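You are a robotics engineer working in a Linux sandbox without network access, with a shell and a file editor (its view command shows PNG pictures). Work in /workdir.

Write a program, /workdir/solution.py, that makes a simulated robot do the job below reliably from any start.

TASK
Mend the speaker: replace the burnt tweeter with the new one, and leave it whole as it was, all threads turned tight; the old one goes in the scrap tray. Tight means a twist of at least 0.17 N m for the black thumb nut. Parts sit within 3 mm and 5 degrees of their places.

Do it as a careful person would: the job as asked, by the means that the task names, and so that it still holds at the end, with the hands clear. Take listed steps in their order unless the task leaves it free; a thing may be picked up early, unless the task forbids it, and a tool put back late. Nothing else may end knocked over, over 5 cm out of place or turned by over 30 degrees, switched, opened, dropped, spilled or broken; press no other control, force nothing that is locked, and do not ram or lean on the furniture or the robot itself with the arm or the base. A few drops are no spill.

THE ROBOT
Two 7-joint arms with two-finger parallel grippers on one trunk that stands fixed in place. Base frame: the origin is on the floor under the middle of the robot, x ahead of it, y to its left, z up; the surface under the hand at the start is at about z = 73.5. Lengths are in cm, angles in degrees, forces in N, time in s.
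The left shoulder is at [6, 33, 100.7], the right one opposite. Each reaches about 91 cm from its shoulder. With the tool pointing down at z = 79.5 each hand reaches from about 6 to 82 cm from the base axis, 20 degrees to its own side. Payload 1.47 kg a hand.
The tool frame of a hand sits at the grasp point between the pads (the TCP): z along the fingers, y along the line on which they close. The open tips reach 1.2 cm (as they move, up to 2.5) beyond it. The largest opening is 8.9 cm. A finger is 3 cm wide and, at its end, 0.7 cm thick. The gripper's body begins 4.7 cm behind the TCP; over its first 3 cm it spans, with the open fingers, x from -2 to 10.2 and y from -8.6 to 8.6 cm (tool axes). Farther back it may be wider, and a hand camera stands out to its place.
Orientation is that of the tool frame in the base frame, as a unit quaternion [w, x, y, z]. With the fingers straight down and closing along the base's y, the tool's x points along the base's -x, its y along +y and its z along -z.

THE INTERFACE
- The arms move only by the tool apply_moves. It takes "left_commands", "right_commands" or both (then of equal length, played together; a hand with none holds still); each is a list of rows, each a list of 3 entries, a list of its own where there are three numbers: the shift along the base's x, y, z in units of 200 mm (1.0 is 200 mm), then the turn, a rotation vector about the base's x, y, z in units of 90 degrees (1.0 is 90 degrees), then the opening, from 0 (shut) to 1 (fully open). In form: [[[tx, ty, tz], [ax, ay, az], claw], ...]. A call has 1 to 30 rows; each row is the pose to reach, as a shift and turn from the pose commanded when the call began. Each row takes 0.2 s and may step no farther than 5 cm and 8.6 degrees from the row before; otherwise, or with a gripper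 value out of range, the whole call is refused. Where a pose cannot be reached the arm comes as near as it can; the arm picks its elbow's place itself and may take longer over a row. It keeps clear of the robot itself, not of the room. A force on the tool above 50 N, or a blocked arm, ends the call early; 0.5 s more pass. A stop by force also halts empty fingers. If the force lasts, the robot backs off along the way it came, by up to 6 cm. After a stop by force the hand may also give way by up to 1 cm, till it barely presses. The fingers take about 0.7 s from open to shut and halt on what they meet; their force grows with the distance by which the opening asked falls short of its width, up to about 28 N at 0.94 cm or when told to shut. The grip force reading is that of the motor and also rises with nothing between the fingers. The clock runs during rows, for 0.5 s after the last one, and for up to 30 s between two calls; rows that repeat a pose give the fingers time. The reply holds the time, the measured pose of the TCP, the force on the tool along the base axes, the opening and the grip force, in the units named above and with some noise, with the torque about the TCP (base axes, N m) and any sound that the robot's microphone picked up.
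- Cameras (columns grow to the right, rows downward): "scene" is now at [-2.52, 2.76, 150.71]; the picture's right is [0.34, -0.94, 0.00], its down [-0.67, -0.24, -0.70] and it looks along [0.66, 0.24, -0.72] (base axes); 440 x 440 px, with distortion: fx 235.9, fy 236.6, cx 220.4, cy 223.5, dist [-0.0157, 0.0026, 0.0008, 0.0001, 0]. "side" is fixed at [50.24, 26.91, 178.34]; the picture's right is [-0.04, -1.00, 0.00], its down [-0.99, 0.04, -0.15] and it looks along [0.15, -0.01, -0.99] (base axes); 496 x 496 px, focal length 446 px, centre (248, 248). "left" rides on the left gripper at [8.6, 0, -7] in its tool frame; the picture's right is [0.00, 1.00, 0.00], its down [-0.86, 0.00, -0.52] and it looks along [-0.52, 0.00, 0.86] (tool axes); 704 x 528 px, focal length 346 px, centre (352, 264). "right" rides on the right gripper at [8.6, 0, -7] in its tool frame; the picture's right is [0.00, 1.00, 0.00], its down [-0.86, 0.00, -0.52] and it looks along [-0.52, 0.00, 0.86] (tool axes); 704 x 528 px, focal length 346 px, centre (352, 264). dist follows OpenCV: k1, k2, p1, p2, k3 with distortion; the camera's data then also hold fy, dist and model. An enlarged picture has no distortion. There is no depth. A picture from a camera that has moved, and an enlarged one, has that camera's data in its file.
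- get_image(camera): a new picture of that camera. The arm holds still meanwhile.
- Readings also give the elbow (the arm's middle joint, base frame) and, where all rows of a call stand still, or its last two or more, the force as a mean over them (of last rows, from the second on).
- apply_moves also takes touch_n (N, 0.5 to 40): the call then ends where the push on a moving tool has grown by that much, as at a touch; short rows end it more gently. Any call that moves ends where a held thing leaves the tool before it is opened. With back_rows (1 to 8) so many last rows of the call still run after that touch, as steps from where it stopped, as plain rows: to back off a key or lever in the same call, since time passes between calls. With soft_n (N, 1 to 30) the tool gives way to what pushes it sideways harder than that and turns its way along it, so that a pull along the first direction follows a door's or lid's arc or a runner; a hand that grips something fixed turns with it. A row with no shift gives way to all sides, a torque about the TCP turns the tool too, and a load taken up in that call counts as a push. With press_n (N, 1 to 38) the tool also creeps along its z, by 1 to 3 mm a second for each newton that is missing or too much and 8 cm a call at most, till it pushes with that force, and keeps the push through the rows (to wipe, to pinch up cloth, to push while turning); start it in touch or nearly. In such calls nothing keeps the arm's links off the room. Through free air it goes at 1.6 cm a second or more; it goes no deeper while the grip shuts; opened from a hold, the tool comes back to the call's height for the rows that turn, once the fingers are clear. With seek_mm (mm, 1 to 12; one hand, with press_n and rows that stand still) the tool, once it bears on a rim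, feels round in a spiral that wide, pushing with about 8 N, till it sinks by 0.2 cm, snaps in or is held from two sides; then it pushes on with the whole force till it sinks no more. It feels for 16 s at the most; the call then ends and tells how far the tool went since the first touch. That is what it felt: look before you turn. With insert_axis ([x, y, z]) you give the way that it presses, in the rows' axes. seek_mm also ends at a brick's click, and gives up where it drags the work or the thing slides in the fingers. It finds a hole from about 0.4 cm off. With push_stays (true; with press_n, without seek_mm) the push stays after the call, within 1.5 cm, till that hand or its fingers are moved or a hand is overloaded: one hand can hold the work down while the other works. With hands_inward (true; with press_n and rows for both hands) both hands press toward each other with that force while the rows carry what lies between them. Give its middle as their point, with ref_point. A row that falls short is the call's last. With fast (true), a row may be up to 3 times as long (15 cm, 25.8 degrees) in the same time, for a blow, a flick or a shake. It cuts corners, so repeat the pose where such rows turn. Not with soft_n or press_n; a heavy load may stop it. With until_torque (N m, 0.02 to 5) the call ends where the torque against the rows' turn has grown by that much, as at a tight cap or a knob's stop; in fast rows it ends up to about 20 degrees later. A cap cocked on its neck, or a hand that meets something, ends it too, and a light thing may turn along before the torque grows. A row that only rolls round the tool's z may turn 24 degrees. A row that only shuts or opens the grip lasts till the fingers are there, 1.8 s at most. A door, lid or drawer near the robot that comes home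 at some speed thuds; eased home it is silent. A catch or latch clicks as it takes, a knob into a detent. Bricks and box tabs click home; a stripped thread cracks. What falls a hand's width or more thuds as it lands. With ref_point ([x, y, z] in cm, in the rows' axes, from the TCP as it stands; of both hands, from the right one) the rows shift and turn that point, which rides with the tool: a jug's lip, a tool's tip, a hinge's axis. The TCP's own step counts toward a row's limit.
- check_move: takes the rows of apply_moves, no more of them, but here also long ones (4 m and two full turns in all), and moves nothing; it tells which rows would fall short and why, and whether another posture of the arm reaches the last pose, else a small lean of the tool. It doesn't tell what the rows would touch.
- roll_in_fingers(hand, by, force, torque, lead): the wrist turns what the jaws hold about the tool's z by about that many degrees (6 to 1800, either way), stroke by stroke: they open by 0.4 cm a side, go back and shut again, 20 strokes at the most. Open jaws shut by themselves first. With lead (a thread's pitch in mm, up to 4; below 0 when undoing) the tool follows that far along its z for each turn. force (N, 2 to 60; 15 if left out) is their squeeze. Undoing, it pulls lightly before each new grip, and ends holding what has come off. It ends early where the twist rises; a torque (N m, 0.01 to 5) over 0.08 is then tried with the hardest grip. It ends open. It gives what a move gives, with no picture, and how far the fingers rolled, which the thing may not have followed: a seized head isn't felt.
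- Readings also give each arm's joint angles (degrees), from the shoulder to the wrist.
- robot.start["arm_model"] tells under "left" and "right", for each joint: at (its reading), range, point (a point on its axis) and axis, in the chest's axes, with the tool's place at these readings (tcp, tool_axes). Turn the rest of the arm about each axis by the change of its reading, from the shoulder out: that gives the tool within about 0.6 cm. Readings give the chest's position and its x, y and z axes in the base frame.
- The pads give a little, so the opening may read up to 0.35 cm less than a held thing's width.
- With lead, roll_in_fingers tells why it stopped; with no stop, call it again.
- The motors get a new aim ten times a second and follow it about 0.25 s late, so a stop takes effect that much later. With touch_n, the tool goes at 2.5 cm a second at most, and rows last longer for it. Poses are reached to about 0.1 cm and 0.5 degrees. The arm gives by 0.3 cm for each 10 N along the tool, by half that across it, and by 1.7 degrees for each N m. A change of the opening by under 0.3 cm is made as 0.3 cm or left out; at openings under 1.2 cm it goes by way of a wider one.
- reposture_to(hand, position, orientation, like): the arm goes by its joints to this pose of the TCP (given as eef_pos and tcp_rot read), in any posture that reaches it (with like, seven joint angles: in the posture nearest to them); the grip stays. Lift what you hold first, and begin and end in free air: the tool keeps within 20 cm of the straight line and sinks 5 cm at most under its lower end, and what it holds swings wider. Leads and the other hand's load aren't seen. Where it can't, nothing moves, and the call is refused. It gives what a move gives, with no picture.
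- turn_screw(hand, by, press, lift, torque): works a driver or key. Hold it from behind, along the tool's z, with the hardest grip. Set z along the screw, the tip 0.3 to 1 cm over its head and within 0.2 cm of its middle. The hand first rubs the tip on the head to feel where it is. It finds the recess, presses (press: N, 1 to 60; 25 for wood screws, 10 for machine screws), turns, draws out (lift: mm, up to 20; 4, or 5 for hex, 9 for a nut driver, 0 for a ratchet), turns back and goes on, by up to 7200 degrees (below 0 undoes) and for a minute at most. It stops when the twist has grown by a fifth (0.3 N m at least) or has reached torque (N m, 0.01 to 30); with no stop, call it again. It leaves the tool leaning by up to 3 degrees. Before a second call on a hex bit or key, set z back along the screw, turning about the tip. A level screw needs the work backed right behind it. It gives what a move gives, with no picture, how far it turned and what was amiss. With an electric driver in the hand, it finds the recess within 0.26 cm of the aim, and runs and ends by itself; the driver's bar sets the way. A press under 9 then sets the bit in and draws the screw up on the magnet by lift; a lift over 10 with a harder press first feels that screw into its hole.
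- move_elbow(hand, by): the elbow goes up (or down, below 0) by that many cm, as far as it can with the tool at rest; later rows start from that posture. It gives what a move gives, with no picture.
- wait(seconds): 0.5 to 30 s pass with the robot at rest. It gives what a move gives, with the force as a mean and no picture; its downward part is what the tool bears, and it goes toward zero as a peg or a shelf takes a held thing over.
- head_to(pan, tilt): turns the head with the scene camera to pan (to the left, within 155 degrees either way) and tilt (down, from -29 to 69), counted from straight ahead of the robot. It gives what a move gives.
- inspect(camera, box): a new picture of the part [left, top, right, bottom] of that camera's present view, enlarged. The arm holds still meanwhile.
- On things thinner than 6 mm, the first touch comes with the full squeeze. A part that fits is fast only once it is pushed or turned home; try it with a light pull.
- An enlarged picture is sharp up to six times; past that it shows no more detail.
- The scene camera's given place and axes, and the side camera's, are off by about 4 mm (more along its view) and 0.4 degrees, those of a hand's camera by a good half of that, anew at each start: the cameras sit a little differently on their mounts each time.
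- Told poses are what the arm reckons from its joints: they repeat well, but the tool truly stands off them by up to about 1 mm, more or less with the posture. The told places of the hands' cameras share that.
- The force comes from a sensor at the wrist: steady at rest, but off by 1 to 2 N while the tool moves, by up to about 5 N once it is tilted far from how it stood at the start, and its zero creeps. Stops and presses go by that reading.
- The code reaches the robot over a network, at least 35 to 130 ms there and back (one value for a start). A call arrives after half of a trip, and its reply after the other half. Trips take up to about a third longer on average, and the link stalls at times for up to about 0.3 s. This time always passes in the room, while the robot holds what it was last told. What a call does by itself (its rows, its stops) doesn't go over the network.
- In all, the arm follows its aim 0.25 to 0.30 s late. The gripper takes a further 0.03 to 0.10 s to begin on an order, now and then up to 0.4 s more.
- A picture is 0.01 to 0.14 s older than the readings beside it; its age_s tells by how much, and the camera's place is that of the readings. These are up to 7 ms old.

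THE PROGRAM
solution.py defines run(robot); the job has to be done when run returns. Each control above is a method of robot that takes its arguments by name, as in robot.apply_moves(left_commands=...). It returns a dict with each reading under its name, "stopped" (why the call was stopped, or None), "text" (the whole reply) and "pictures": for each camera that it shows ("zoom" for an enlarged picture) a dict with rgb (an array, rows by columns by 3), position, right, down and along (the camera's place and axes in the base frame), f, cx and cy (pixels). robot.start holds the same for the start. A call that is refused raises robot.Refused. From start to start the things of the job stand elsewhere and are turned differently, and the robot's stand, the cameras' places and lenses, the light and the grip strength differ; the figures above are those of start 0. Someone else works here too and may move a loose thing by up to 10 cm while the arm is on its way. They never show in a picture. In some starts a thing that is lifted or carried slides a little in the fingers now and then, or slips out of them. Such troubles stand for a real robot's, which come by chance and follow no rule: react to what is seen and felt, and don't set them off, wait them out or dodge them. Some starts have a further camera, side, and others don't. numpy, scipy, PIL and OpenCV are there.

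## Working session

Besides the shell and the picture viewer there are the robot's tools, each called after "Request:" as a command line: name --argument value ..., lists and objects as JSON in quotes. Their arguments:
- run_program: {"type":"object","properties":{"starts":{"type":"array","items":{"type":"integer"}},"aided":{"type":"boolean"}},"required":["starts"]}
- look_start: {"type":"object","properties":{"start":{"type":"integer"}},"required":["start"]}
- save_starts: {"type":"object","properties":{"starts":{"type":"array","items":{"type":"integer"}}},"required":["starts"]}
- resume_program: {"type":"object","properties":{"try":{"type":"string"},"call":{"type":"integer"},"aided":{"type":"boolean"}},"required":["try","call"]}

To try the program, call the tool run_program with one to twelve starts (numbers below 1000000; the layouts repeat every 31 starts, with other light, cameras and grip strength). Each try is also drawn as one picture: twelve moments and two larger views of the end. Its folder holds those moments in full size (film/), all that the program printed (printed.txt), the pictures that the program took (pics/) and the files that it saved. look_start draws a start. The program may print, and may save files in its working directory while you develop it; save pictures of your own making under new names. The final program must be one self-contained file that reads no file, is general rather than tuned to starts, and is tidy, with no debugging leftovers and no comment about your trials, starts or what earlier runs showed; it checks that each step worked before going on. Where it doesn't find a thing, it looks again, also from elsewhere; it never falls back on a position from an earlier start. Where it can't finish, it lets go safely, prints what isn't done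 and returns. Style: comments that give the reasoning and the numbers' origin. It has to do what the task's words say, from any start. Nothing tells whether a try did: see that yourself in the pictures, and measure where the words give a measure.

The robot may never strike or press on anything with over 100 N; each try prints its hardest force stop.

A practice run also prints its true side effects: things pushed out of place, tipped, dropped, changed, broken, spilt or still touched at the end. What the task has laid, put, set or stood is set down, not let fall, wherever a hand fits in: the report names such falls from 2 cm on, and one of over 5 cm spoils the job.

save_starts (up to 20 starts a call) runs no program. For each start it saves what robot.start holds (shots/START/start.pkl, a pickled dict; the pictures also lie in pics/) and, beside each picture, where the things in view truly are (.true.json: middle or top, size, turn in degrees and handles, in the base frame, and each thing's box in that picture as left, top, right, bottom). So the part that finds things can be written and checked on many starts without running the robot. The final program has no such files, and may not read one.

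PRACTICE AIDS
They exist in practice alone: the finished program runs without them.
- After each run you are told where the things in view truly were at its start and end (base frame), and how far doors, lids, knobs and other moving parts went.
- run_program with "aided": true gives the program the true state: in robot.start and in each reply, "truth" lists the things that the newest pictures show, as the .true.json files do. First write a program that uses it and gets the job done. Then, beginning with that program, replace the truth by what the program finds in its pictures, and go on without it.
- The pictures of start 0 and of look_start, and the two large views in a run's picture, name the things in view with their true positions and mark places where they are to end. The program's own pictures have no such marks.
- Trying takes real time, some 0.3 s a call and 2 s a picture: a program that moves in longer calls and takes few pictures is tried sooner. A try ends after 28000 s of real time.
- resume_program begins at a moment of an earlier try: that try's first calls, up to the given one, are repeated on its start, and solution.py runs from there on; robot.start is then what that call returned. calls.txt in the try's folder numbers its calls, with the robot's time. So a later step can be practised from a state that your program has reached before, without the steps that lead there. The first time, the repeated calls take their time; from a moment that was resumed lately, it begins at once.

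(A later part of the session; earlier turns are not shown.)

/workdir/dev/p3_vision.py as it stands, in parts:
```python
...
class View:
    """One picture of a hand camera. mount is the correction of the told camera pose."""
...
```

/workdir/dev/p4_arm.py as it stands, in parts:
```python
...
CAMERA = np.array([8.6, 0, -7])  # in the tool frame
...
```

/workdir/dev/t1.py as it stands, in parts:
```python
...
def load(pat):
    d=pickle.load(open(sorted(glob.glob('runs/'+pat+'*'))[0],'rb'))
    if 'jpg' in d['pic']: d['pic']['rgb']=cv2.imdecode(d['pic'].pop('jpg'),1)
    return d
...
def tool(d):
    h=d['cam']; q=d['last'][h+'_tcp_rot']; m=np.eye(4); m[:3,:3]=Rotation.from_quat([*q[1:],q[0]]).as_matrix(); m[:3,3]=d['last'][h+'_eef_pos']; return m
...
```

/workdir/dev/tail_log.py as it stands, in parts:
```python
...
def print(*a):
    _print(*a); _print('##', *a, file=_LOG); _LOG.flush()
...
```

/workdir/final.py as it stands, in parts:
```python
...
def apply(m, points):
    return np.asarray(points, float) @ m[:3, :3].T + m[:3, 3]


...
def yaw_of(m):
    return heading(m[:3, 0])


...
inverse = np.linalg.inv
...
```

```bash
cd /workdir; cut -c1-220 runs/012_start1/log.txt | head -70
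```

```text
1 t3.0 unfold<survey<_run_code r [43.97, -39.62, 105.97] f-0.1 l10.0 F [0.1, 0.2, 0.0] T -0.01 w 8.88 g 0.1
2 t6.8 unfold<survey<_run_code l [60.43, 21.11, 115.98] f-12.2 l19.8 F [-0.1, -0.2, -0.3] T 0.01 w 8.88 g 0.0
3 t7.8 follow<move<travel<look_out<survey l [60.48, 21.3, 115.98] f-12.3 l20.3 F [-0.3, -0.2, -0.4] T 0.02 w 8.88 g 0.2
4 get_image look<look_out<survey
    see speaker 42 True [61.67 26.55 81.  ] 49.5 [0.99, 0.73, 0.61] TRUE [([62.1, 26.0, 81.7], -40.0, 0)]
    see scrap tray 42 True [65.49 44.95 73.5 ] -0.5 [0.96, 0.91, 0.68] TRUE []
    see new tweeter 42 True [56.87  2.18 75.3 ] 0.0 [0.86, 0.86, 0.86, 0.86] TRUE [([57.4, 1.5, 75.1], 39.0, 0)]
5 t17.5 follow<move<travel<look_out<survey l [58.52, 50.26, 105.96] f18.2 l20.2 F [-0.1, -0.4, -0.3] T 0.01 w 8.88 g 0.2
6 get_image look<look_out<survey
    see speaker 42 True [61.41 26.3  81.  ] 49.5 [0.96, 0.63, 0.17] TRUE [([62.1, 26.0, 81.7], -40.0, 0)]
## Done: find the speaker, the tray and the new tweeter.
7 t19.7 set_claw<study_speaker l [58.53, 50.24, 105.98] f18.2 l20.2 F [0.0, -0.3, -0.3] T 0.01 w 8.88 g 0.1
8 t23.9 follow<move<travel<study_speaker l [61.44, 26.27, 93.04] f-96.8 l0.2 F [0.1, -0.1, -0.2] T 0.0 w 8.88 g 0.1
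9 get_image look<study_speaker<_run_code
    see speaker 1.5 False [0.49] TRUE [([62.1, 26.0, 81.7], -40.0, 0)]
    see speaker 13 False [0.3, 0.29, 0.16] TRUE [([62.1, 26.0, 81.7], -40.0, 0)]
10 t28.3 follow<move<travel<look_out<hunt l [55.73, 26.97, 93.97] f-6.8 l20.3 F [0.0, -0.3, -0.5] T 0.01 w 8.88 g 0.1
11 get_image look<look_out<hunt<study_speaker
    see speaker 24.0 True [61.7  26.44 81.  ] 49.7 [0.98, 0.66, 0.16] TRUE [([62.1, 26.0, 81.7], -40.0, 0)]
## Trouble: the speaker isn't where it was.
12 t30.1 set_claw<study_speaker l [55.74, 26.98, 93.96] f-6.9 l20.2 F [-0.1, -0.3, -0.4] T 0.01 w 8.88 g 0.0
13 t33.8 follow<move<travel<study_speaker l [61.72, 26.42, 93.03] f-96.7 l0.4 F [0.1, 0.1, -0.2] T 0.0 w 8.88 g 0.1
14 get_image look<study_speaker<_run_code
    see speaker 1.5 True [62.36 26.36 81.  ] 49.7 [0.79] TRUE [([62.1, 26.0, 81.7], -40.0, 0)]
15 t37.3 follow<move<travel<study_speaker l [61.64, 26.47, 97.98] f-6.8 l0.2 F [0.1, 0.1, -0.2] T 0.0 w 8.88 g 0.1
16 get_image look<study_speaker<_run_code
    see speaker 1.5 True [61.73 26.43 81.  ] 49.4 [0.98] TRUE [([62.1, 26.0, 81.7], -40.0, 0)]
17 t40.8 follow<move<travel<study_speaker l [61.69, 26.39, 92.95] f83.5 l0.2 F [-0.1, -0.2, 0.1] T -0.01 w 8.88 g 0.1
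18 get_image look<study_speaker<_run_code
    see speaker 1.5 True [61.66 25.8  81.  ] 49.4 [0.91] TRUE [([62.1, 26.0, 81.7], -40.0, 0)]
19 t44.3 follow<move<travel<study_speaker l [61.74, 26.45, 89.95] f-6.8 l0.2 F [-0.1, 0.1, 0.0] T 0.01 w 8.88 g 0.0
20 get_image look<study_speaker<_run_code
    see speaker 1.5 False [0.33] TRUE [([62.1, 26.0, 81.7], -40.0, 0)]
    see speaker 13 False [0.32, 0.3, 0.18] TRUE [([62.1, 26.0, 81.7], -40.0, 0)]
21 t46.4 follow<move<travel<look_out<hunt l [56.0, 26.53, 93.97] f-7.5 l20.0 F [-0.2, -0.3, -0.5] T 0.02 w 8.88 g 0.0
22 get_image look<look_out<hunt<study_speaker
    see speaker 24.0 True [72.07 17.63 81.  ] -130.3 [0.65, 0.43, 0.16] TRUE [([62.1, 26.0, 81.7], -40.0, 0)]
## Trouble: the speaker isn't where it was.
23 t48.2 set_claw<study_speaker l [56.02, 26.52, 93.99] f-7.5 l20.0 F [0.0, -0.2, -0.4] T 0.01 w 8.88 g 0.1
24 t52.1 follow<move<travel<study_speaker l [72.09, 17.63, 93.0] f-103.1 l0.1 F [0.0, -0.1, -0.3] T 0.0 w 8.88 g 0.0
25 get_image look<study_speaker<_run_code
    see speaker 1.5 False [0.61] TRUE [([62.1, 26.0, 81.7], -40.0, 0)]
    see speaker 13 True [62.43 26.37 81.  ] 49.4 [0.86, 0.16, 0.16] TRUE [([62.1, 26.0, 81.7], -40.0, 0)]
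26 t56.1 follow<move<travel<study_speaker l [72.11, 17.61, 97.96] f-13.1 l0.1 F [-0.2, -0.2, -0.1] T 0.0 w 8.88 g 0.1
27 get_image look<study_speaker<_run_code
    see speaker 1.5 True [61.76 26.5  81.  ] 49.4 [0.94] TRUE [([62.1, 26.0, 81.7], -40.0, 0)]
28 t59.7 follow<move<travel<study_speaker l [72.11, 17.69, 93.03] f76.9 l0.3 F [-0.1, 0.1, -0.3] T 0.0 w 8.88 g 0.0
29 get_image look<study_speaker<_run_code
    see speaker 1.5 True [61.61 25.81 81.  ] 49.6 [0.95] TRUE [([62.1, 26.0, 81.7], -40.0, 0)]
30 t63.2 follow<move<travel<study_speaker l [72.07, 17.64, 90.03] f-13.0 l0.2 F [0.0, -0.2, -0.1] T 0.0 w 8.88 g 0.0
31 get_image look<study_speaker<_run_code
    see speaker 1.5 True [61.82 26.49 81.  ] 49.5 [0.76] TRUE [([62.1, 26.0, 81.7], -40.0, 0)]
    cal [ 0.34 -0.23 -0.1 ] [ 0.22  0.02 -0.04] [62.03 26.1  81.01] 49.4580727931273 0.2679796783967439
## Done: measure the speaker.
32 t64.9 set_claw<approach<unscrew<take_off_nut l [72.06, 17.63, 90.03] f-12.9 l0.2 F [0.0, -0.2, -0.1] T 0.0 w 3.95 g 0.0
33 t67.4 follow<move<travel<approach<unscrew l [59.08, 22.68, 95.14] f44.9 l0.1 F [0.1, -0.3, -0.3] T -0.01 w 3.95 g 0.1
34 get_image look<approach<unscrew<take_off_nut
    see speaker 1.5 False [0.33] TRUE [([62.1, 26.0, 81.7], -40.0, 0)]
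    see speaker 13 False [0.36, 0.29, 0.19] TRUE [([62.1, 26.0, 81.7], -40.0, 0)]
    see near nut 1.5 True [59.11 22.64 82.4 ] 0.0 [0.88, 0.64, 0.6, 0.59] TRUE [([59.2, 22.5, 83.1], -40.0, 0), ([65.0, 29.4, 83.1], -40.0, 0)]
35 t69.6 follow<move<travel<approach<unscrew l [59.11, 22.64, 88.63] f44.8 l0.2 F [-0.2, -0.1, -0.1] T 0.01 w 3.95 g 0.1
36 get_image look<approach<unscrew<take_off_nut
    see speaker 1.5 False [0.25] TRUE [([62.1, 26.0, 81.7], -40.0, 0)]
    see speaker 13 False [0.23, 0.23, 0.2] TRUE [([62.1, 26.0, 81.7], -40.0, 0)]
    see near nut 1.5 True [59.11 22.63 82.4 ] 0.0 [0.88, 0.53, 0.44, 0.42] TRUE [([59.2, 22.5, 83.1], -40.0, 0), ([65.0, 29.4, 83.1], -40.0, 0)]
37 t75.6 follow<move<close_on<unscrew<take_off_nut l [59.13, 22.63, 88.15] f-131.1 l0.1 F [0.0, 0.0, -0.3] T 0.01 w 3.95 g 0.1
38 t76.5 follow<move<close_on<unscrew<take_off_nut l [59.13, 22.64, 88.14] f-131.0 l0.1 F [-0.1, -0.1, -0.3] T 0.01 w 3.95 g 0.0
39 t78.5 follow<close_on<unscrew<take_off_nut l [59.04, 22.66, 85.16] f-131.0 l0.1 F [0.0, 0.0, 0.0] T 0.01 w 3.95 g 0.1
40 t79.8 set_claw<close_on<unscrew<take_off_nut l [59.2, 22.62, 85.2] f-131.0 l0.0 F [2.2, -1.6, -0.3] T 0.0 w 2.4 g 27.8
41 t82.9 roll<unscrew<take_off_nut l [59.21, 22.61, 85.29] f109.1 l0.2 F [2.1, -1.5, 0.8] T -0.02 w 2.4 g 27.5
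```

```bash
cd /workdir; cat > dev/t7.py <<'E'
exec(open('dev/t1.py').read())
for run in ['012_start30','012_start1']:
  for f in sorted(glob.glob(f'runs/{run}/q*.pkl')):
    d=load(f[5:]); v=View(d['pic'],np.eye(4)); T=tool(d); m=inverse(T)@v.told
    print(f[-9:],d['tag'][:30].ljust(30),round(yaw_of(T)),T[:3,3],m[:3,3],'world',v.told[:3,3]-apply(T,CAMERA),m[:3,2])
E
python dev/t7.py
```

```text
q0004.pkl look<look_out<survey           -13 [ 60.45  21.14 115.9 ] [ 8.589 -0.134 -6.947] world [ 0.037  0.13  -0.053] [-0.516  0.001  0.856]
q0006.pkl look<look_out<survey           18 [ 58.54  50.28 105.98] [ 8.608 -0.098 -6.938] world [-0.003  0.102 -0.056] [-0.516  0.002  0.857]
q0009.pkl look<study_speaker<_run_code   -99 [74.56 22.05 92.98] [ 8.429 -0.029 -6.956] world [ 0.055  0.164 -0.044] [-0.516 -0.001  0.856]
q0011.pkl look<study_speaker<_run_code   -9 [72.96 22.31 98.13] [ 8.608 -0.13  -6.915] world [ 0.028  0.127 -0.084] [-0.516  0.002  0.856]
q0013.pkl look<study_speaker<_run_code   81 [74.58 22.13 93.01] [ 8.688  0.049 -6.952] world [ 0.063  0.079 -0.048] [-0.518  0.002  0.855]
q0015.pkl look<study_speaker<_run_code   -9 [75.32 21.97 90.06] [ 8.604 -0.099 -6.927] world [ 0.019  0.097 -0.073] [-0.515  0.001  0.857]
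q0018.pkl look<slide_speaker<draw_speake -15 [74.17 22.16 87.46] [ 8.588 -0.138 -6.992] world [ 0.023  0.137 -0.008] [-0.515 -0.     0.857]
q0020.pkl look<look_out<hunt<slide_speak -9 [70.57 22.58 93.98] [ 8.559 -0.137 -6.912] world [ 0.013  0.137 -0.096] [-0.516  0.001  0.856]
q0027.pkl look<slide_speaker<draw_speake -12 [68.34 23.23 88.46] [ 8.615 -0.162 -6.946] world [ 0.048  0.156 -0.054] [-0.517  0.003  0.856]
q0030.pkl look<approach<unscrew<take_off 8 [66.82 23.87 95.17] [ 8.652 -0.101 -6.907] world [ 0.039  0.107 -0.093] [-0.517  0.002  0.856]
q0032.pkl look<approach<unscrew<take_off 2 [66.77 23.77 88.67] [ 8.622 -0.108 -6.922] world [ 0.018  0.109 -0.077] [-0.517  0.002  0.856]
q0087.pkl look<check_hold<check_hold<set 17 [67.   51.5  85.21] [ 8.669 -0.093 -6.956] world [ 0.039  0.11  -0.044] [-0.517  0.002  0.856]
q0088.pkl look_closely<check_hold<check_ 17 [67.   51.5  85.21] [ 8.645 -0.08  -7.046] world [0.019 0.09  0.046] [-0.516  0.002  0.857]
q0094.pkl look<set_aside<take_off_nut    17 [66.83 51.37 81.33] [ 8.644 -0.08  -6.906] world [ 0.019  0.09  -0.094] [-0.516  0.002  0.857]
q0098.pkl look<approach<unscrew<take_off 6 [73.94 22.62 95.15] [ 8.659 -0.13  -6.953] world [ 0.046  0.135 -0.046] [-0.517  0.002  0.856]
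q0100.pkl look<approach<unscrew<take_off 0 [75.61 22.46 88.61] [ 8.622 -0.082 -6.975] world [ 0.022  0.082 -0.025] [-0.515  0.001  0.857]
q0155.pkl look<check_hold<check_hold<set -39 [56.97 -8.52 85.21] [ 8.549 -0.095 -6.941] world [ 0.02   0.106 -0.058] [-0.515  0.001  0.857]
q0156.pkl look_closely<check_hold<check_ -39 [56.97 -8.52 85.21] [ 8.542 -0.103 -6.951] world [ 0.02   0.116 -0.048] [-0.515  0.001  0.857]
q0162.pkl look<set_aside<take_off_nut    -39 [56.98 -8.54 81.3 ] [ 8.536 -0.111 -6.931] world [ 0.02   0.126 -0.068] [-0.515  0.001  0.857]
q0166.pkl look<approach<pick_up<take_off -9 [71.23 23.24 93.49] [ 8.602 -0.132 -6.958] world [ 0.022  0.13  -0.043] [-0.516 -0.001  0.857]
q0168.pkl look<approach<pick_up<take_off -9 [71.23 23.21 86.93] [ 8.577 -0.118 -6.949] world [-0.004  0.12  -0.051] [-0.516  0.001  0.857]
q0176.pkl look<check_hold<check_hold<set 28 [64.01 64.41 84.94] [ 8.681 -0.086 -6.929] world [ 0.03   0.114 -0.072] [-0.517  0.     0.856]
q0004.pkl look<look_out<survey           -12 [ 60.48  21.3  115.98] [ 8.408 -0.014 -6.97 ] world [-0.163  0.049 -0.095] [-0.517 -0.001  0.856]
q0006.pkl look<look_out<survey           18 [ 58.52  50.26 105.96] [ 8.404 -0.054 -7.003] world [-0.192 -0.006 -0.065] [-0.517  0.     0.856]
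q0009.pkl look<study_speaker<_run_code   -97 [61.44 26.27 93.04] [ 8.563  0.185 -6.924] world [-0.179  0.059 -0.076] [-0.518  0.     0.856]
q0011.pkl look<look_out<hunt<study_speak -7 [55.73 26.97 93.97] [ 8.396  0.012 -6.96 ] world [-0.178  0.009 -0.109] [-0.518 -0.001  0.856]
q0014.pkl look<study_speaker<_run_code   -97 [61.72 26.42 93.03] [ 8.537  0.137 -6.921] world [-0.129  0.079 -0.078] [-0.518  0.001  0.855]
q0016.pkl look<study_speaker<_run_code   -7 [61.64 26.47 97.98] [ 8.441 -0.018 -6.934] world [-0.155  0.036 -0.066] [-0.517 -0.001  0.856]
q0018.pkl look<study_speaker<_run_code   84 [61.69 26.39 92.95] [ 8.613 -0.113 -6.911] world [-0.111  0.026 -0.089] [-0.517 -0.001  0.856]
q0020.pkl look<study_speaker<_run_code   -7 [61.74 26.45 89.95] [ 8.432 -0.021 -6.956] world [-0.165  0.04  -0.044] [-0.517 -0.001  0.856]
q0022.pkl look<look_out<hunt<study_speak -8 [56.   26.53 93.97] [ 8.397  0.012 -7.013] world [-0.195  0.014 -0.057] [-0.516 -0.002  0.857]
q0025.pkl look<study_speaker<_run_code   -103 [72.09 17.63 93.  ] [ 8.544  0.15  -6.93 ] world [-0.133  0.088 -0.069] [-0.519 -0.     0.855]
q0027.pkl look<study_speaker<_run_code   -13 [72.11 17.61 97.96] [ 8.408 -0.01  -6.952] world [-0.185  0.053 -0.048] [-0.516 -0.001  0.856]
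q0029.pkl look<study_speaker<_run_code   77 [72.11 17.69 93.03] [ 8.547 -0.168 -6.916] world [-0.176 -0.014 -0.084] [-0.516  0.002  0.857]
q0031.pkl look<study_speaker<_run_code   -13 [72.07 17.64 90.03] [ 8.428  0.023 -6.939] world [-0.173  0.016 -0.061] [-0.516 -0.     0.856]
q0034.pkl look<approach<unscrew<take_off 45 [59.08 22.68 95.14] [ 8.522 -0.123 -6.906] world [-0.142  0.032 -0.094] [-0.517 -0.001  0.856]
q0036.pkl look<approach<unscrew<take_off 45 [59.11 22.64 88.63] [ 8.52  -0.137 -6.939] world [-0.153  0.041 -0.061] [-0.517  0.001  0.856]
q0092.pkl look<check_hold<check_hold<set -37 [58.45 -6.98 85.2 ] [ 8.421  0.056 -6.981] world [-0.176  0.064 -0.018] [-0.515 -0.001  0.857]
q0093.pkl look_closely<check_hold<check_ -37 [58.45 -6.98 85.2 ] [ 8.429  0.05  -7.001] world [-0.166  0.064  0.002] [-0.515 -0.     0.857]
q0099.pkl look<set_aside<take_off_nut    -37 [58.66 -7.06 81.33] [ 8.416  0.028 -6.915] world [-0.163  0.09  -0.084] [-0.516  0.     0.856]
q0103.pkl look<approach<unscrew<take_off 45 [64.99 29.53 95.11] [ 8.462 -0.134 -6.89 ] world [-0.192 -0.003 -0.11 ] [-0.515 -0.002  0.857]
q0105.pkl look<approach<unscrew<take_off 45 [64.84 29.57 88.62] [ 8.544 -0.094 -6.938] world [-0.106  0.027 -0.063] [-0.517  0.     0.856]
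q0161.pkl look<check_hold<check_hold<set 22 [65.03 56.43 85.27] [ 8.463 -0.099 -6.93 ] world [-0.164  0.04  -0.07 ] [-0.516  0.     0.856]
q0162.pkl look_closely<check_hold<check_ 22 [65.03 56.43 85.27] [ 8.467 -0.108 -6.94 ] world [-0.164  0.05  -0.06 ] [-0.516  0.     0.856]
q0168.pkl look<set_aside<take_off_nut    22 [65.19 56.5  81.41] [ 8.435 -0.077 -6.913] world [-0.182  0.009 -0.085] [-0.516 -0.001  0.856]
q0172.pkl look<approach<pick_up<take_off 49 [61.95 26.06 93.38] [ 8.533 -0.131 -6.942] world [-0.143  0.035 -0.058] [-0.518  0.     0.856]
q0174.pkl look<approach<pick_up<take_off 49 [61.88 26.13 86.94] [ 8.547 -0.13  -6.912] world [-0.133  0.045 -0.088] [-0.518  0.     0.856]
q0182.pkl look<check_hold<check_hold<set 34 [60.49 69.94 84.84] [ 8.482 -0.096 -6.921] world [-0.152  0.013 -0.079] [-0.517  0.001  0.856]
q0187.pkl look<check_hold<check_hold<set -30 [67.01 -2.   84.86] [ 8.417  0.03  -6.927] world [-0.174  0.065 -0.073] [-0.516 -0.     0.856]
```

```bash
cd /workdir && ls && cat build.sh && wc -l dev/p*.py && cat dev/p0_head.py dev/p1_geom.py dev/p2_parts.py
```

```text
__pycache__
build.sh
dev
final.py
mont.py
pics
reach.py
runs
shots
solution.py
start0
summ.py
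#!/bin/bash
cd /workdir
cat dev/p0_head.py dev/p1_geom.py <(echo; echo) dev/p2_parts.py dev/p3_vision.py dev/p4_arm.py dev/p5_job.py > final.py
if [ "$1" = final ]; then cp final.py solution.py; else cat final.py dev/tail_log.py $1 > solution.py; fi
python -m py_compile solution.py && wc -l solution.py
    1 dev/p0_head.py
   59 dev/p1_geom.py
  125 dev/p2_parts.py
  263 dev/p3_vision.py
  187 dev/p4_arm.py
  597 dev/p5_job.py
   10 dev/pm.py
 1242 total
"""Mends the speaker: takes off the nuts and the face plate, swaps the tweeters, puts it together."""
import itertools

import cv2
import numpy as np
from scipy.optimize import least_squares
from scipy.spatial.transform import Rotation

# ----------------------------------------------------------------------------------------------
# Poses: 4 x 4 matrices, lengths in cm, angles in degrees
# ----------------------------------------------------------------------------------------------


def pose(position=(0, 0, 0), turn=(0, 0, 0)):
    """A pose from a position and a rotation vector."""
    m = np.eye(4)
    m[:3, :3] = Rotation.from_rotvec(turn, degrees=True).as_matrix()
    m[:3, 3] = position
    return m


def upright(position, yaw=0.0):
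    return pose(position, (0, 0, yaw))


def shifted(m, by):
    return pose(by) @ m


def apply(m, points):
    return np.asarray(points, float) @ m[:3, :3].T + m[:3, 3]


def turn_of(m):
    return Rotation.from_matrix(m[:3, :3]).as_rotvec(degrees=True)


def wrap(angle, period=360.0):
    return (angle + period / 2) % period - period / 2


def heading(vector):
    return float(np.degrees(np.arctan2(vector[1], vector[0])))


def yaw_of(m):
    return heading(m[:3, 0])


def lean_of(m):
    """The angle between a part's own z and the vertical."""
    return float(np.degrees(np.arccos(np.clip(m[2, 2], -1, 1))))


def gap(a, b):
    """The level distance between two points."""
    return float(np.hypot(a[0] - b[0], a[1] - b[1]))


inverse = np.linalg.inv
# ----------------------------------------------------------------------------------------------
# The things on the table. Their sizes were measured on the parts, from several sides.
# ----------------------------------------------------------------------------------------------

TABLE_Z = 73.5
SPEAKER_Z = TABLE_Z + 7.5      # the face that bears the tweeter, the plate and the studs
TRAY_Z = TABLE_Z + 0.4         # the tray's floor
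STUD_X, STUD_HEIGHT = 4.5, 2.2  # the studs stand either side of the tweeter's hole
PITCH = 0.1                    # M6 thread
TIGHT = 0.17                   # N m, as the task sets it


def outline(half_x, half_y, corner, z, spacing, centre=(0, 0), foot=False):
    """Points on a level rectangle with round corners: x, y, z, the outward normal, and a flag.

    foot marks the lower edge of a wall, which shows only where the wall faces the camera.
    """
    rows = []
    for quarter, (sx, sy) in enumerate([(1, 1), (-1, 1), (-1, -1), (1, -1)]):
        hub = np.array([sx * (half_x - corner), sy * (half_y - corner)])
        count = max(2, round(np.pi / 2 * corner / spacing))
        for angle in (quarter + (np.arange(count) + 0.5) / count) * np.pi / 2:
            normal = np.array([np.cos(angle), np.sin(angle)])
            rows.append([*(hub + corner * normal), *normal])
        normal = np.round([-np.sin(quarter * np.pi / 2), np.cos(quarter * np.pi / 2)])
        length = 2 * ((half_y if quarter % 2 else half_x) - corner)
        count = round(length / spacing)
        for way in (np.arange(count) + 0.5) / max(count, 1) * length:
            point = hub + corner * normal + way * np.array([-normal[1], normal[0]])
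            rows.append([*point, *normal])
    return np.array([[x + centre[0], y + centre[1], z, nx, ny, 0, foot] for x, y, nx, ny in rows])


def ring(radius, z, spacing, centre=(0, 0), foot=False):
    return outline(radius, radius, radius, z, spacing, centre, foot)


def box_corners(low, high):
    return np.array(list(itertools.product(*zip(low, high))), float)


class Thing:
    """Something known by its edges and by the boxes (low, high) that it fills in its own frame.

    period is the turn after which it looks the same, 0 for a round thing. tint tests the
    colour at the points swatch, where the shape alone doesn't tell which thing it is.
    """

    def __init__(self, name, edges, boxes, period, swatch=None, tint=None):
        self.name, self.edges, self.boxes = name, np.vstack(edges), np.array(boxes, float)
        self.low, self.high = self.boxes[0]
        self.period, self.swatch, self.tint = period, swatch, tint
        self.at = None  # the pose in which it was last seen or left

    @property
    def place(self):
        return self.at[:3, 3]

    def corners(self, at):
        return apply(at, box_corners(self.low, self.high))

    def distance(self, points):
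        """From each point to the nearest box; below 0 inside."""
        p = apply(inverse(self.at), points)[..., None, :]
        out = np.maximum(self.boxes[:, 0] - p, p - self.boxes[:, 1])
        return (np.linalg.norm(np.maximum(out, 0), axis=-1) + np.minimum(out.max(-1), 0)).min(-1)

    def level_distance(self, points):
        """The same as seen from above, to the first and main box."""
        p = np.array(points, float)
        p[..., 2] = self.place[2]
        p = apply(inverse(self.at), p)[..., :2]
        out = np.maximum(self.low[:2] - p, p - self.high[:2])
        return np.linalg.norm(np.maximum(out, 0), axis=-1) + np.minimum(out.max(-1), 0)

    def covers(self, point):
        return self.at is not None and self.level_distance(point) < 0


class Part(Thing):
    """A thing that gets picked up across its width, with the TCP at grip over its origin.

    grip leaves the finger tips, which reach 2.2 to 2.5 cm beyond the TCP at these widths,
    0.25 cm over the face that the part rests on. claw opens the fingers by 0.7 to 1 cm a side.
    """

    def __init__(self, *description, grip, claw, **colour):
        super().__init__(*description, **colour)
        self.width, self.grip, self.claw = 2 * self.high[1], grip, claw


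def make_speaker():
    """The origin is the middle of the tweeter's hole; x runs along the studs."""
    edges = [outline(7.5, 12.5, 0.6, 0, 0.5, (0, -6.8)), ring(6.0, 0.15, 0.5, (0, -11.8))]
    studs = [[(x - 0.3, -0.3, 0), (x + 0.3, 0.3, STUD_HEIGHT)] for x in (-STUD_X, STUD_X)]
    return Thing("speaker", edges, [[(-7.5, -19.3, -7.5), (7.5, 5.7, 0)], *studs], 360)


def make_tray():
    walls = [[(x - 0.2, -5.5, 0), (x + 0.2, 5.5, 2.5)] for x in (-6.3, 6.3)]
    walls += [[(-6.5, y - 0.2, 0), (6.5, y + 0.2, 2.5)] for y in (-5.3, 5.3)]
    return Thing("scrap tray", [outline(6.35, 5.35, 0.95, 2.45, 0.4)],
                 [[(-6.5, -5.5, 0), (6.5, 5.5, 0.4)], *walls], 180,
                 swatch=ring(4.0, 1.5, 1.0)[:, :3],
                 tint=lambda red, green, blue: red > 1.4 * max(green, blue))


def make_plate():
    edges = [outline(5.99, 2.78, 1.2, 1.4, 0.3), ring(1.5, 1.07, 0.3),
             ring(0.365, 1.39, 0.2, (STUD_X, 0)), ring(0.365, 1.39, 0.2, (-STUD_X, 0))]
    return Part("face plate", edges, [[(-6, -2.8, 0), (6, 2.8, 1.4)]], 180, grip=2.45, claw=0.85)


def make_nut(name):
    edges = [ring(1.13, 1.39, 0.12), ring(0.755, 1.38, 0.12), ring(0.33, 1.28, 0.1)]
    return Part(name, edges, [[(-1.2, -1.2, 0), (1.2, 1.2, 1.4)]], 0, grip=2.75, claw=0.44)


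def make_tweeter(name, tint):
    """The origin is under the flange; the magnet hangs 1.8 cm below it."""
    edges = [ring(2.29, 0.88, 0.2), ring(1.345, 1.0, 0.2), ring(2.29, 0.06, 0.3, foot=True)]
    return Part(name, edges, [[(-2.3, -2.3, -1.8), (2.3, 2.3, 1.4)]], 0, grip=2.55, claw=0.72,
                swatch=ring(1.85, 1.0, 0.5)[:, :3], tint=tint)
```

```bash
cd /workdir && cat dev/p3_vision.py
```

```text
# ----------------------------------------------------------------------------------------------
# Seeing: a part is found by its edges, which keep their place whatever the light and colour cast
# ----------------------------------------------------------------------------------------------


class View:
    """One picture of a hand camera. mount is the correction of the told camera pose."""

    def __init__(self, picture, mount, shrink=1.0):
        self.told = np.eye(4)
        axes = np.column_stack([picture["right"], picture["down"], picture["along"]])
        self.told[:3, :3] = Rotation.from_matrix(axes).as_matrix()
        self.told[:3, 3] = picture["position"]
        self.camera = self.told @ mount
        full = np.asarray(picture["rgb"], np.float32)
        size = np.array(full.shape[1::-1])
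        self.rgb = cv2.resize(full, np.round(size / shrink).astype(int),
                              interpolation=cv2.INTER_AREA)
        scale = self.rgb.shape[1::-1] / size
        self.focal = scale * [picture["f"], picture.get("fy", picture["f"])]
        # The told centre counts from the picture's corner, arrays from the first pixel's middle.
        self.centre = scale * [picture["cx"], picture["cy"]] - 0.5
        self.dist = picture.get("dist")
        # On a root scale an edge between two dark faces counts nearly as one between light ones.
        self.tone = cv2.GaussianBlur(np.sqrt(self.rgb + 12.0), (0, 0), 0.9)
        self.clear = np.ones(self.rgb.shape[:2], np.uint8)

    def project(self, points, camera=None):
        p = apply(inverse(self.camera if camera is None else camera), points)
        q = p[..., :2] / np.maximum(p[..., 2:], 0.5)
        if self.dist is not None:
            k1, k2, p1, p2, k3 = self.dist
            x, y = np.clip(q[..., 0], -2, 2), np.clip(q[..., 1], -2, 2)
            r2 = x * x + y * y
            radial = 1 + r2 * (k1 + r2 * (k2 + r2 * k3))
            q = np.stack([x * radial + 2 * p1 * x * y + p2 * (r2 + 2 * x * x),
                          y * radial + 2 * p2 * x * y + p1 * (r2 + 2 * y * y)], -1)
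        return q * self.focal + self.centre

    def hide(self, corners):
        """Leaves out what a convex body with these corners covers."""
        hull = cv2.convexHull(np.clip(self.project(corners), -9000, 9000).astype(np.int32))
        cv2.fillConvexPoly(self.clear, hull, 0)

    def shows(self, pixels):
        rows, columns = self.clear.shape
        u, v = np.moveaxis(np.round(np.clip(pixels, -9000, 9000)).astype(int), -1, 0)
        inside = (u >= 3) & (u < columns - 3) & (v >= 3) & (v < rows - 3)
        return inside & (self.clear[np.clip(v, 0, rows - 1), np.clip(u, 0, columns - 1)] > 0)

    def sample(self, image, pixels):
        return cv2.remap(image, pixels.astype(np.float32), None, cv2.INTER_LINEAR,
                         borderMode=cv2.BORDER_REPLICATE)

    def colour(self, points):
        """The median colour at those of the points that show, or None."""
        pixels = self.project(points)
        pixels = pixels[self.shows(pixels)]
        return np.median(self.sample(self.rgb, pixels[None])[0], 0) if len(pixels) > 2 else None

    def pixel_size(self, point):
        """How many cm a pixel spans at a point."""
        return max(apply(inverse(self.camera), point)[2], 3.0) / self.focal[0]


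def level_grid(low, high, step, z):
    x, y = np.meshgrid(np.arange(low[0], high[0], step), np.arange(low[1], high[1], step))
    return np.stack([x, y, np.full_like(x, z)], -1)


def edge_field(view, grid):
    """Redraws the view from straight above and gives each cell's edge as a doubled-angle vector.

    Doubling the angle makes dark-to-light and light-to-dark the same edge. The length saturates,
    so that a faint edge all round a part outweighs a strong one along a piece of it.
    """
    pixels = view.project(grid)
    flat = cv2.GaussianBlur(view.sample(view.tone, pixels), (0, 0), 0.8)
    gx, gy = (cv2.Sobel(flat, cv2.CV_32F, dx, 1 - dx) / 8 for dx in (1, 0))
    field = np.stack([(gx * gx - gy * gy).sum(-1), (2 * gx * gy).sum(-1)], -1)
    field /= (gx * gx + gy * gy).sum(-1, keepdims=True) + 0.12 ** 2
    return field * view.shows(pixels)[..., None].astype(np.float32)


def search(view, thing, z, near, radius, yaws=(0.0,), count=3):
    """The best few upright poses of the thing, origin at height z, within radius of near."""
    edges = thing.edges[thing.edges[:, 6] == 0]
    top = np.median(edges[:, 2])
    edges = edges[np.abs(edges[:, 2] - top) < 0.3]
    size = np.hypot(edges[:, 0], edges[:, 1]).max()
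    step = max(view.pixel_size([near[0], near[1], z + top]), size / 55, radius / 400)
    half = int(size / step) + 2
    near = np.asarray(near[:2], float)
    border = radius + (half + 1) * step
    grid = level_grid(near - border, near + border, step, z + top)
    field = edge_field(view, grid)
    best = best_yaw = None
    for yaw in yaws:
        turned = upright((0, 0, 0), yaw)
        cells = np.round(apply(turned, edges[:, :3])[:, :2] / step).astype(int) + half
        angle = 2 * np.arctan2(*apply(turned, edges[:, 3:6])[:, 1::-1].T)
        pattern = np.zeros((2 * half + 1, 2 * half + 1, 2), np.float32)
        np.add.at(pattern, (cells[:, 1], cells[:, 0]), np.c_[np.cos(angle), np.sin(angle)])
        score = cv2.matchTemplate(field, pattern / len(edges), cv2.TM_CCORR)
        if best is None:
            best, best_yaw = score, np.full(score.shape, float(yaw))
        else:
            best_yaw[score > best] = yaw
            best = np.maximum(best, score)
    found = []
    for _ in range(40):
        _, score, _, (column, row) = cv2.minMaxLoc(best)
        if score < 0.1 or len(found) == count:
            break
        cv2.circle(best, (column, row), max(2, int(0.25 * size / step)), -1.0, -1)
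        x, y, _ = grid[row + half, column + half]
        at = upright((x, y, z), best_yaw[row, column])
        if has_its_colour(view, thing, at):
            found.append(at)
    return found


def has_its_colour(view, thing, at):
    if thing.tint is None:
        return True
    colour = view.colour(apply(at, thing.swatch))
    return colour is not None and thing.tint(*colour)


def match_edges(view, edges, at, span):
    """Looks across each visible model edge, span pixels either way, for the picture's edge.

    Returns the model points, the edge normals in the picture, the matched pixels and a weight
    from 0 (no edge there) to 1.
    """
    points = apply(at, edges[:, :3])
    outward = edges[:, 3:6] @ at[:3, :3].T
    ray = view.camera[:3, 3] - points
    facing = (ray * outward).sum(1) / np.linalg.norm(ray, axis=1)
    pixels = view.project(points)
    keep = view.shows(pixels) & ((edges[:, 6] == 0) | (facing > 0.12))
    edges, points, outward, pixels = edges[keep], points[keep], outward[keep], pixels[keep]
    if not len(edges):
        return np.zeros((0, 3)), pixels, pixels, np.zeros(0)
    along = view.project(points + 0.01 * np.cross(at[:3, 2], outward)) - pixels
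    along /= np.linalg.norm(along, axis=1, keepdims=True) + 1e-9
    across = np.c_[along[:, 1], -along[:, 0]]
    offsets = np.arange(-span - 1, span + 1.01, 0.5)
    line = pixels[:, None] + offsets[None, :, None] * across[:, None]
    profile = sum(view.sample(view.tone, line + k * along[:, None]) for k in (-1, 0, 1)) / 3
    slope = np.linalg.norm(profile[:, 2:] - profile[:, :-2], axis=-1)
    left, middle, right = slope[:, :-2], slope[:, 1:-1], slope[:, 2:]
    offsets = offsets[2:-2]
    strength = middle ** 2 / (middle ** 2 + 0.15 ** 2)
    merit = (middle >= left) & (middle > right)
    merit = merit * strength * middle ** 0.25 * np.exp(-0.5 * (offsets / (0.7 * span)) ** 2)
    pick = (np.arange(len(edges)), merit.argmax(1))
    bend = np.minimum(left[pick] - 2 * middle[pick] + right[pick], -1e-6)
    offset = offsets[pick[1]] + np.clip(0.25 * (left[pick] - right[pick]) / bend, -0.25, 0.25)
    weight = np.where(merit[pick] > 0, strength[pick], 0.0)
    return edges[:, :3], across, pixels + offset[:, None] * across, weight


def misfit(view, matches, at, camera=None):
    points, across, pixels, weight = matches
    return ((view.project(apply(at, points), camera) - pixels) * across).sum(1) * np.sqrt(weight)


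# Which of (x, y, z, turn about x, y, z) a fit may change, in the part's own axes.
SLIDE, SLIDE_AND_TURN = (0, 1), (0, 1, 5)
ANY_BUT_TURN, ANY = (0, 1, 2, 3, 4), (0, 1, 2, 3, 4, 5)


def fit(view, edges, at, free, span=4.0):
    """Draws the model onto the picture's edges.

    Returns the pose, the share of its visible edge points that lie on an edge, and their number.
    """
    def changed(values):
        full = np.zeros(6)
        full[list(free)] = values
        return at @ pose(full[:3], 10 * full[3:])

    for reach in (span, max(span / 2, 2.0), 2.0):
        matches = match_edges(view, edges, at, reach)
        if matches[3].sum() < 10:
            return at, 0.0, 0.0
        # The small pull toward the start keeps what the edges don't tell from running off.
        result = least_squares(lambda v: np.r_[misfit(view, matches, changed(v)), 0.3 * v],
                               np.zeros(len(free)), loss="cauchy", f_scale=reach / 4, max_nfev=15)
        at = changed(result.x)
    points, across, pixels, weight = match_edges(view, edges, at, 2.0)
    off = ((view.project(apply(at, points)) - pixels) * across).sum(1)
    met = float((weight * (np.abs(off) < 1.0)).sum())
    # Under 70 points are too few to tell a thing by, so those lacking count as missed.
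    return at, met / max(len(weight), 70), met


def calibrate(views, edges, poses):
    """The correction of the camera's told pose that makes the views agree on one still thing.

    poses are that thing's poses as fitted in each view. Taken with the wrist turned to different
    sides, the views show the mounting error as a disagreement. Returns the correction, the
    thing's pose and the median misfit in pixels.
    """
    def unpack(v):
        return pose(v[:3], v[3:6]), upright(first[:3, 3] + v[6:9], yaw_of(first) + v[9])

    def errors(v):
        mount, at = unpack(v)
        fits = [misfit(view, m, at, view.told @ mount) for view, m in zip(views, matches)]
        # The views can't tell a lower camera from a higher thing, so its height is held.
        return np.concatenate([*fits, v * [2, 2, 2, 2, 2, 2, 0, 0, 10, 0]])

    first = upright((*poses[0][:2, 3], SPEAKER_Z), yaw_of(poses[0]))
    values = np.zeros(10)
    for loss in ("soft_l1", "cauchy", "cauchy"):
        matches = [match_edges(view, edges, at, 2.5) for view, at in zip(views, poses)]
        result = least_squares(errors, values, loss=loss, f_scale=0.5)
        values = result.x
        mount, at = unpack(values)
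        poses = [at] * len(views)
        for view in views:
            view.camera = view.told @ mount
    return mount, at, float(np.median(np.abs(result.fun)))


class Table:
    """A map of where the table top was seen to be bare."""

    STEP = 0.5

    def __init__(self):
        self.grid = level_grid((35, -60), (105, 100), self.STEP, TABLE_Z)
        self.bare = np.zeros(self.grid.shape[:2], bool)

    def update(self, view, speaker):
        """Bare is what is even and coloured like most of the ground round the speaker."""
        pixels = view.project(self.grid)
        ray = view.camera[:3, 3] - self.grid
        shown = view.shows(pixels) & (np.hypot(ray[..., 0], ray[..., 1]) < 1.2 * ray[..., 2])
        sample = shown & self.bare
        if sample.sum() < 200:
            sample = shown & (np.abs(speaker.level_distance(self.grid) - 9) < 6)
        if sample.sum() < 200:
            return
        shade = np.log(view.sample(view.tone, pixels))
        steep = np.hypot(*np.gradient(shade, axis=(0, 1))).max(-1)
        shade -= np.median(shade[sample], 0)
        light = shade.mean(-1)
        cast = np.linalg.norm(shade - light[..., None], axis=-1)
        like = (cast < 0.08) & (np.abs(light) < 0.3) & (steep < 0.06)
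        self.bare[shown] = like[shown]

    def room(self):
        """For each cell, how far the nearest one is that is not known to be bare."""
        return cv2.distanceTransform(self.bare.astype(np.uint8), cv2.DIST_L2, 5) * self.STEP

    def room_at(self, point):
        column, row = np.round((point[:2] - self.grid[0, 0, :2]) / self.STEP).astype(int)
        return self.room()[row, column]
```

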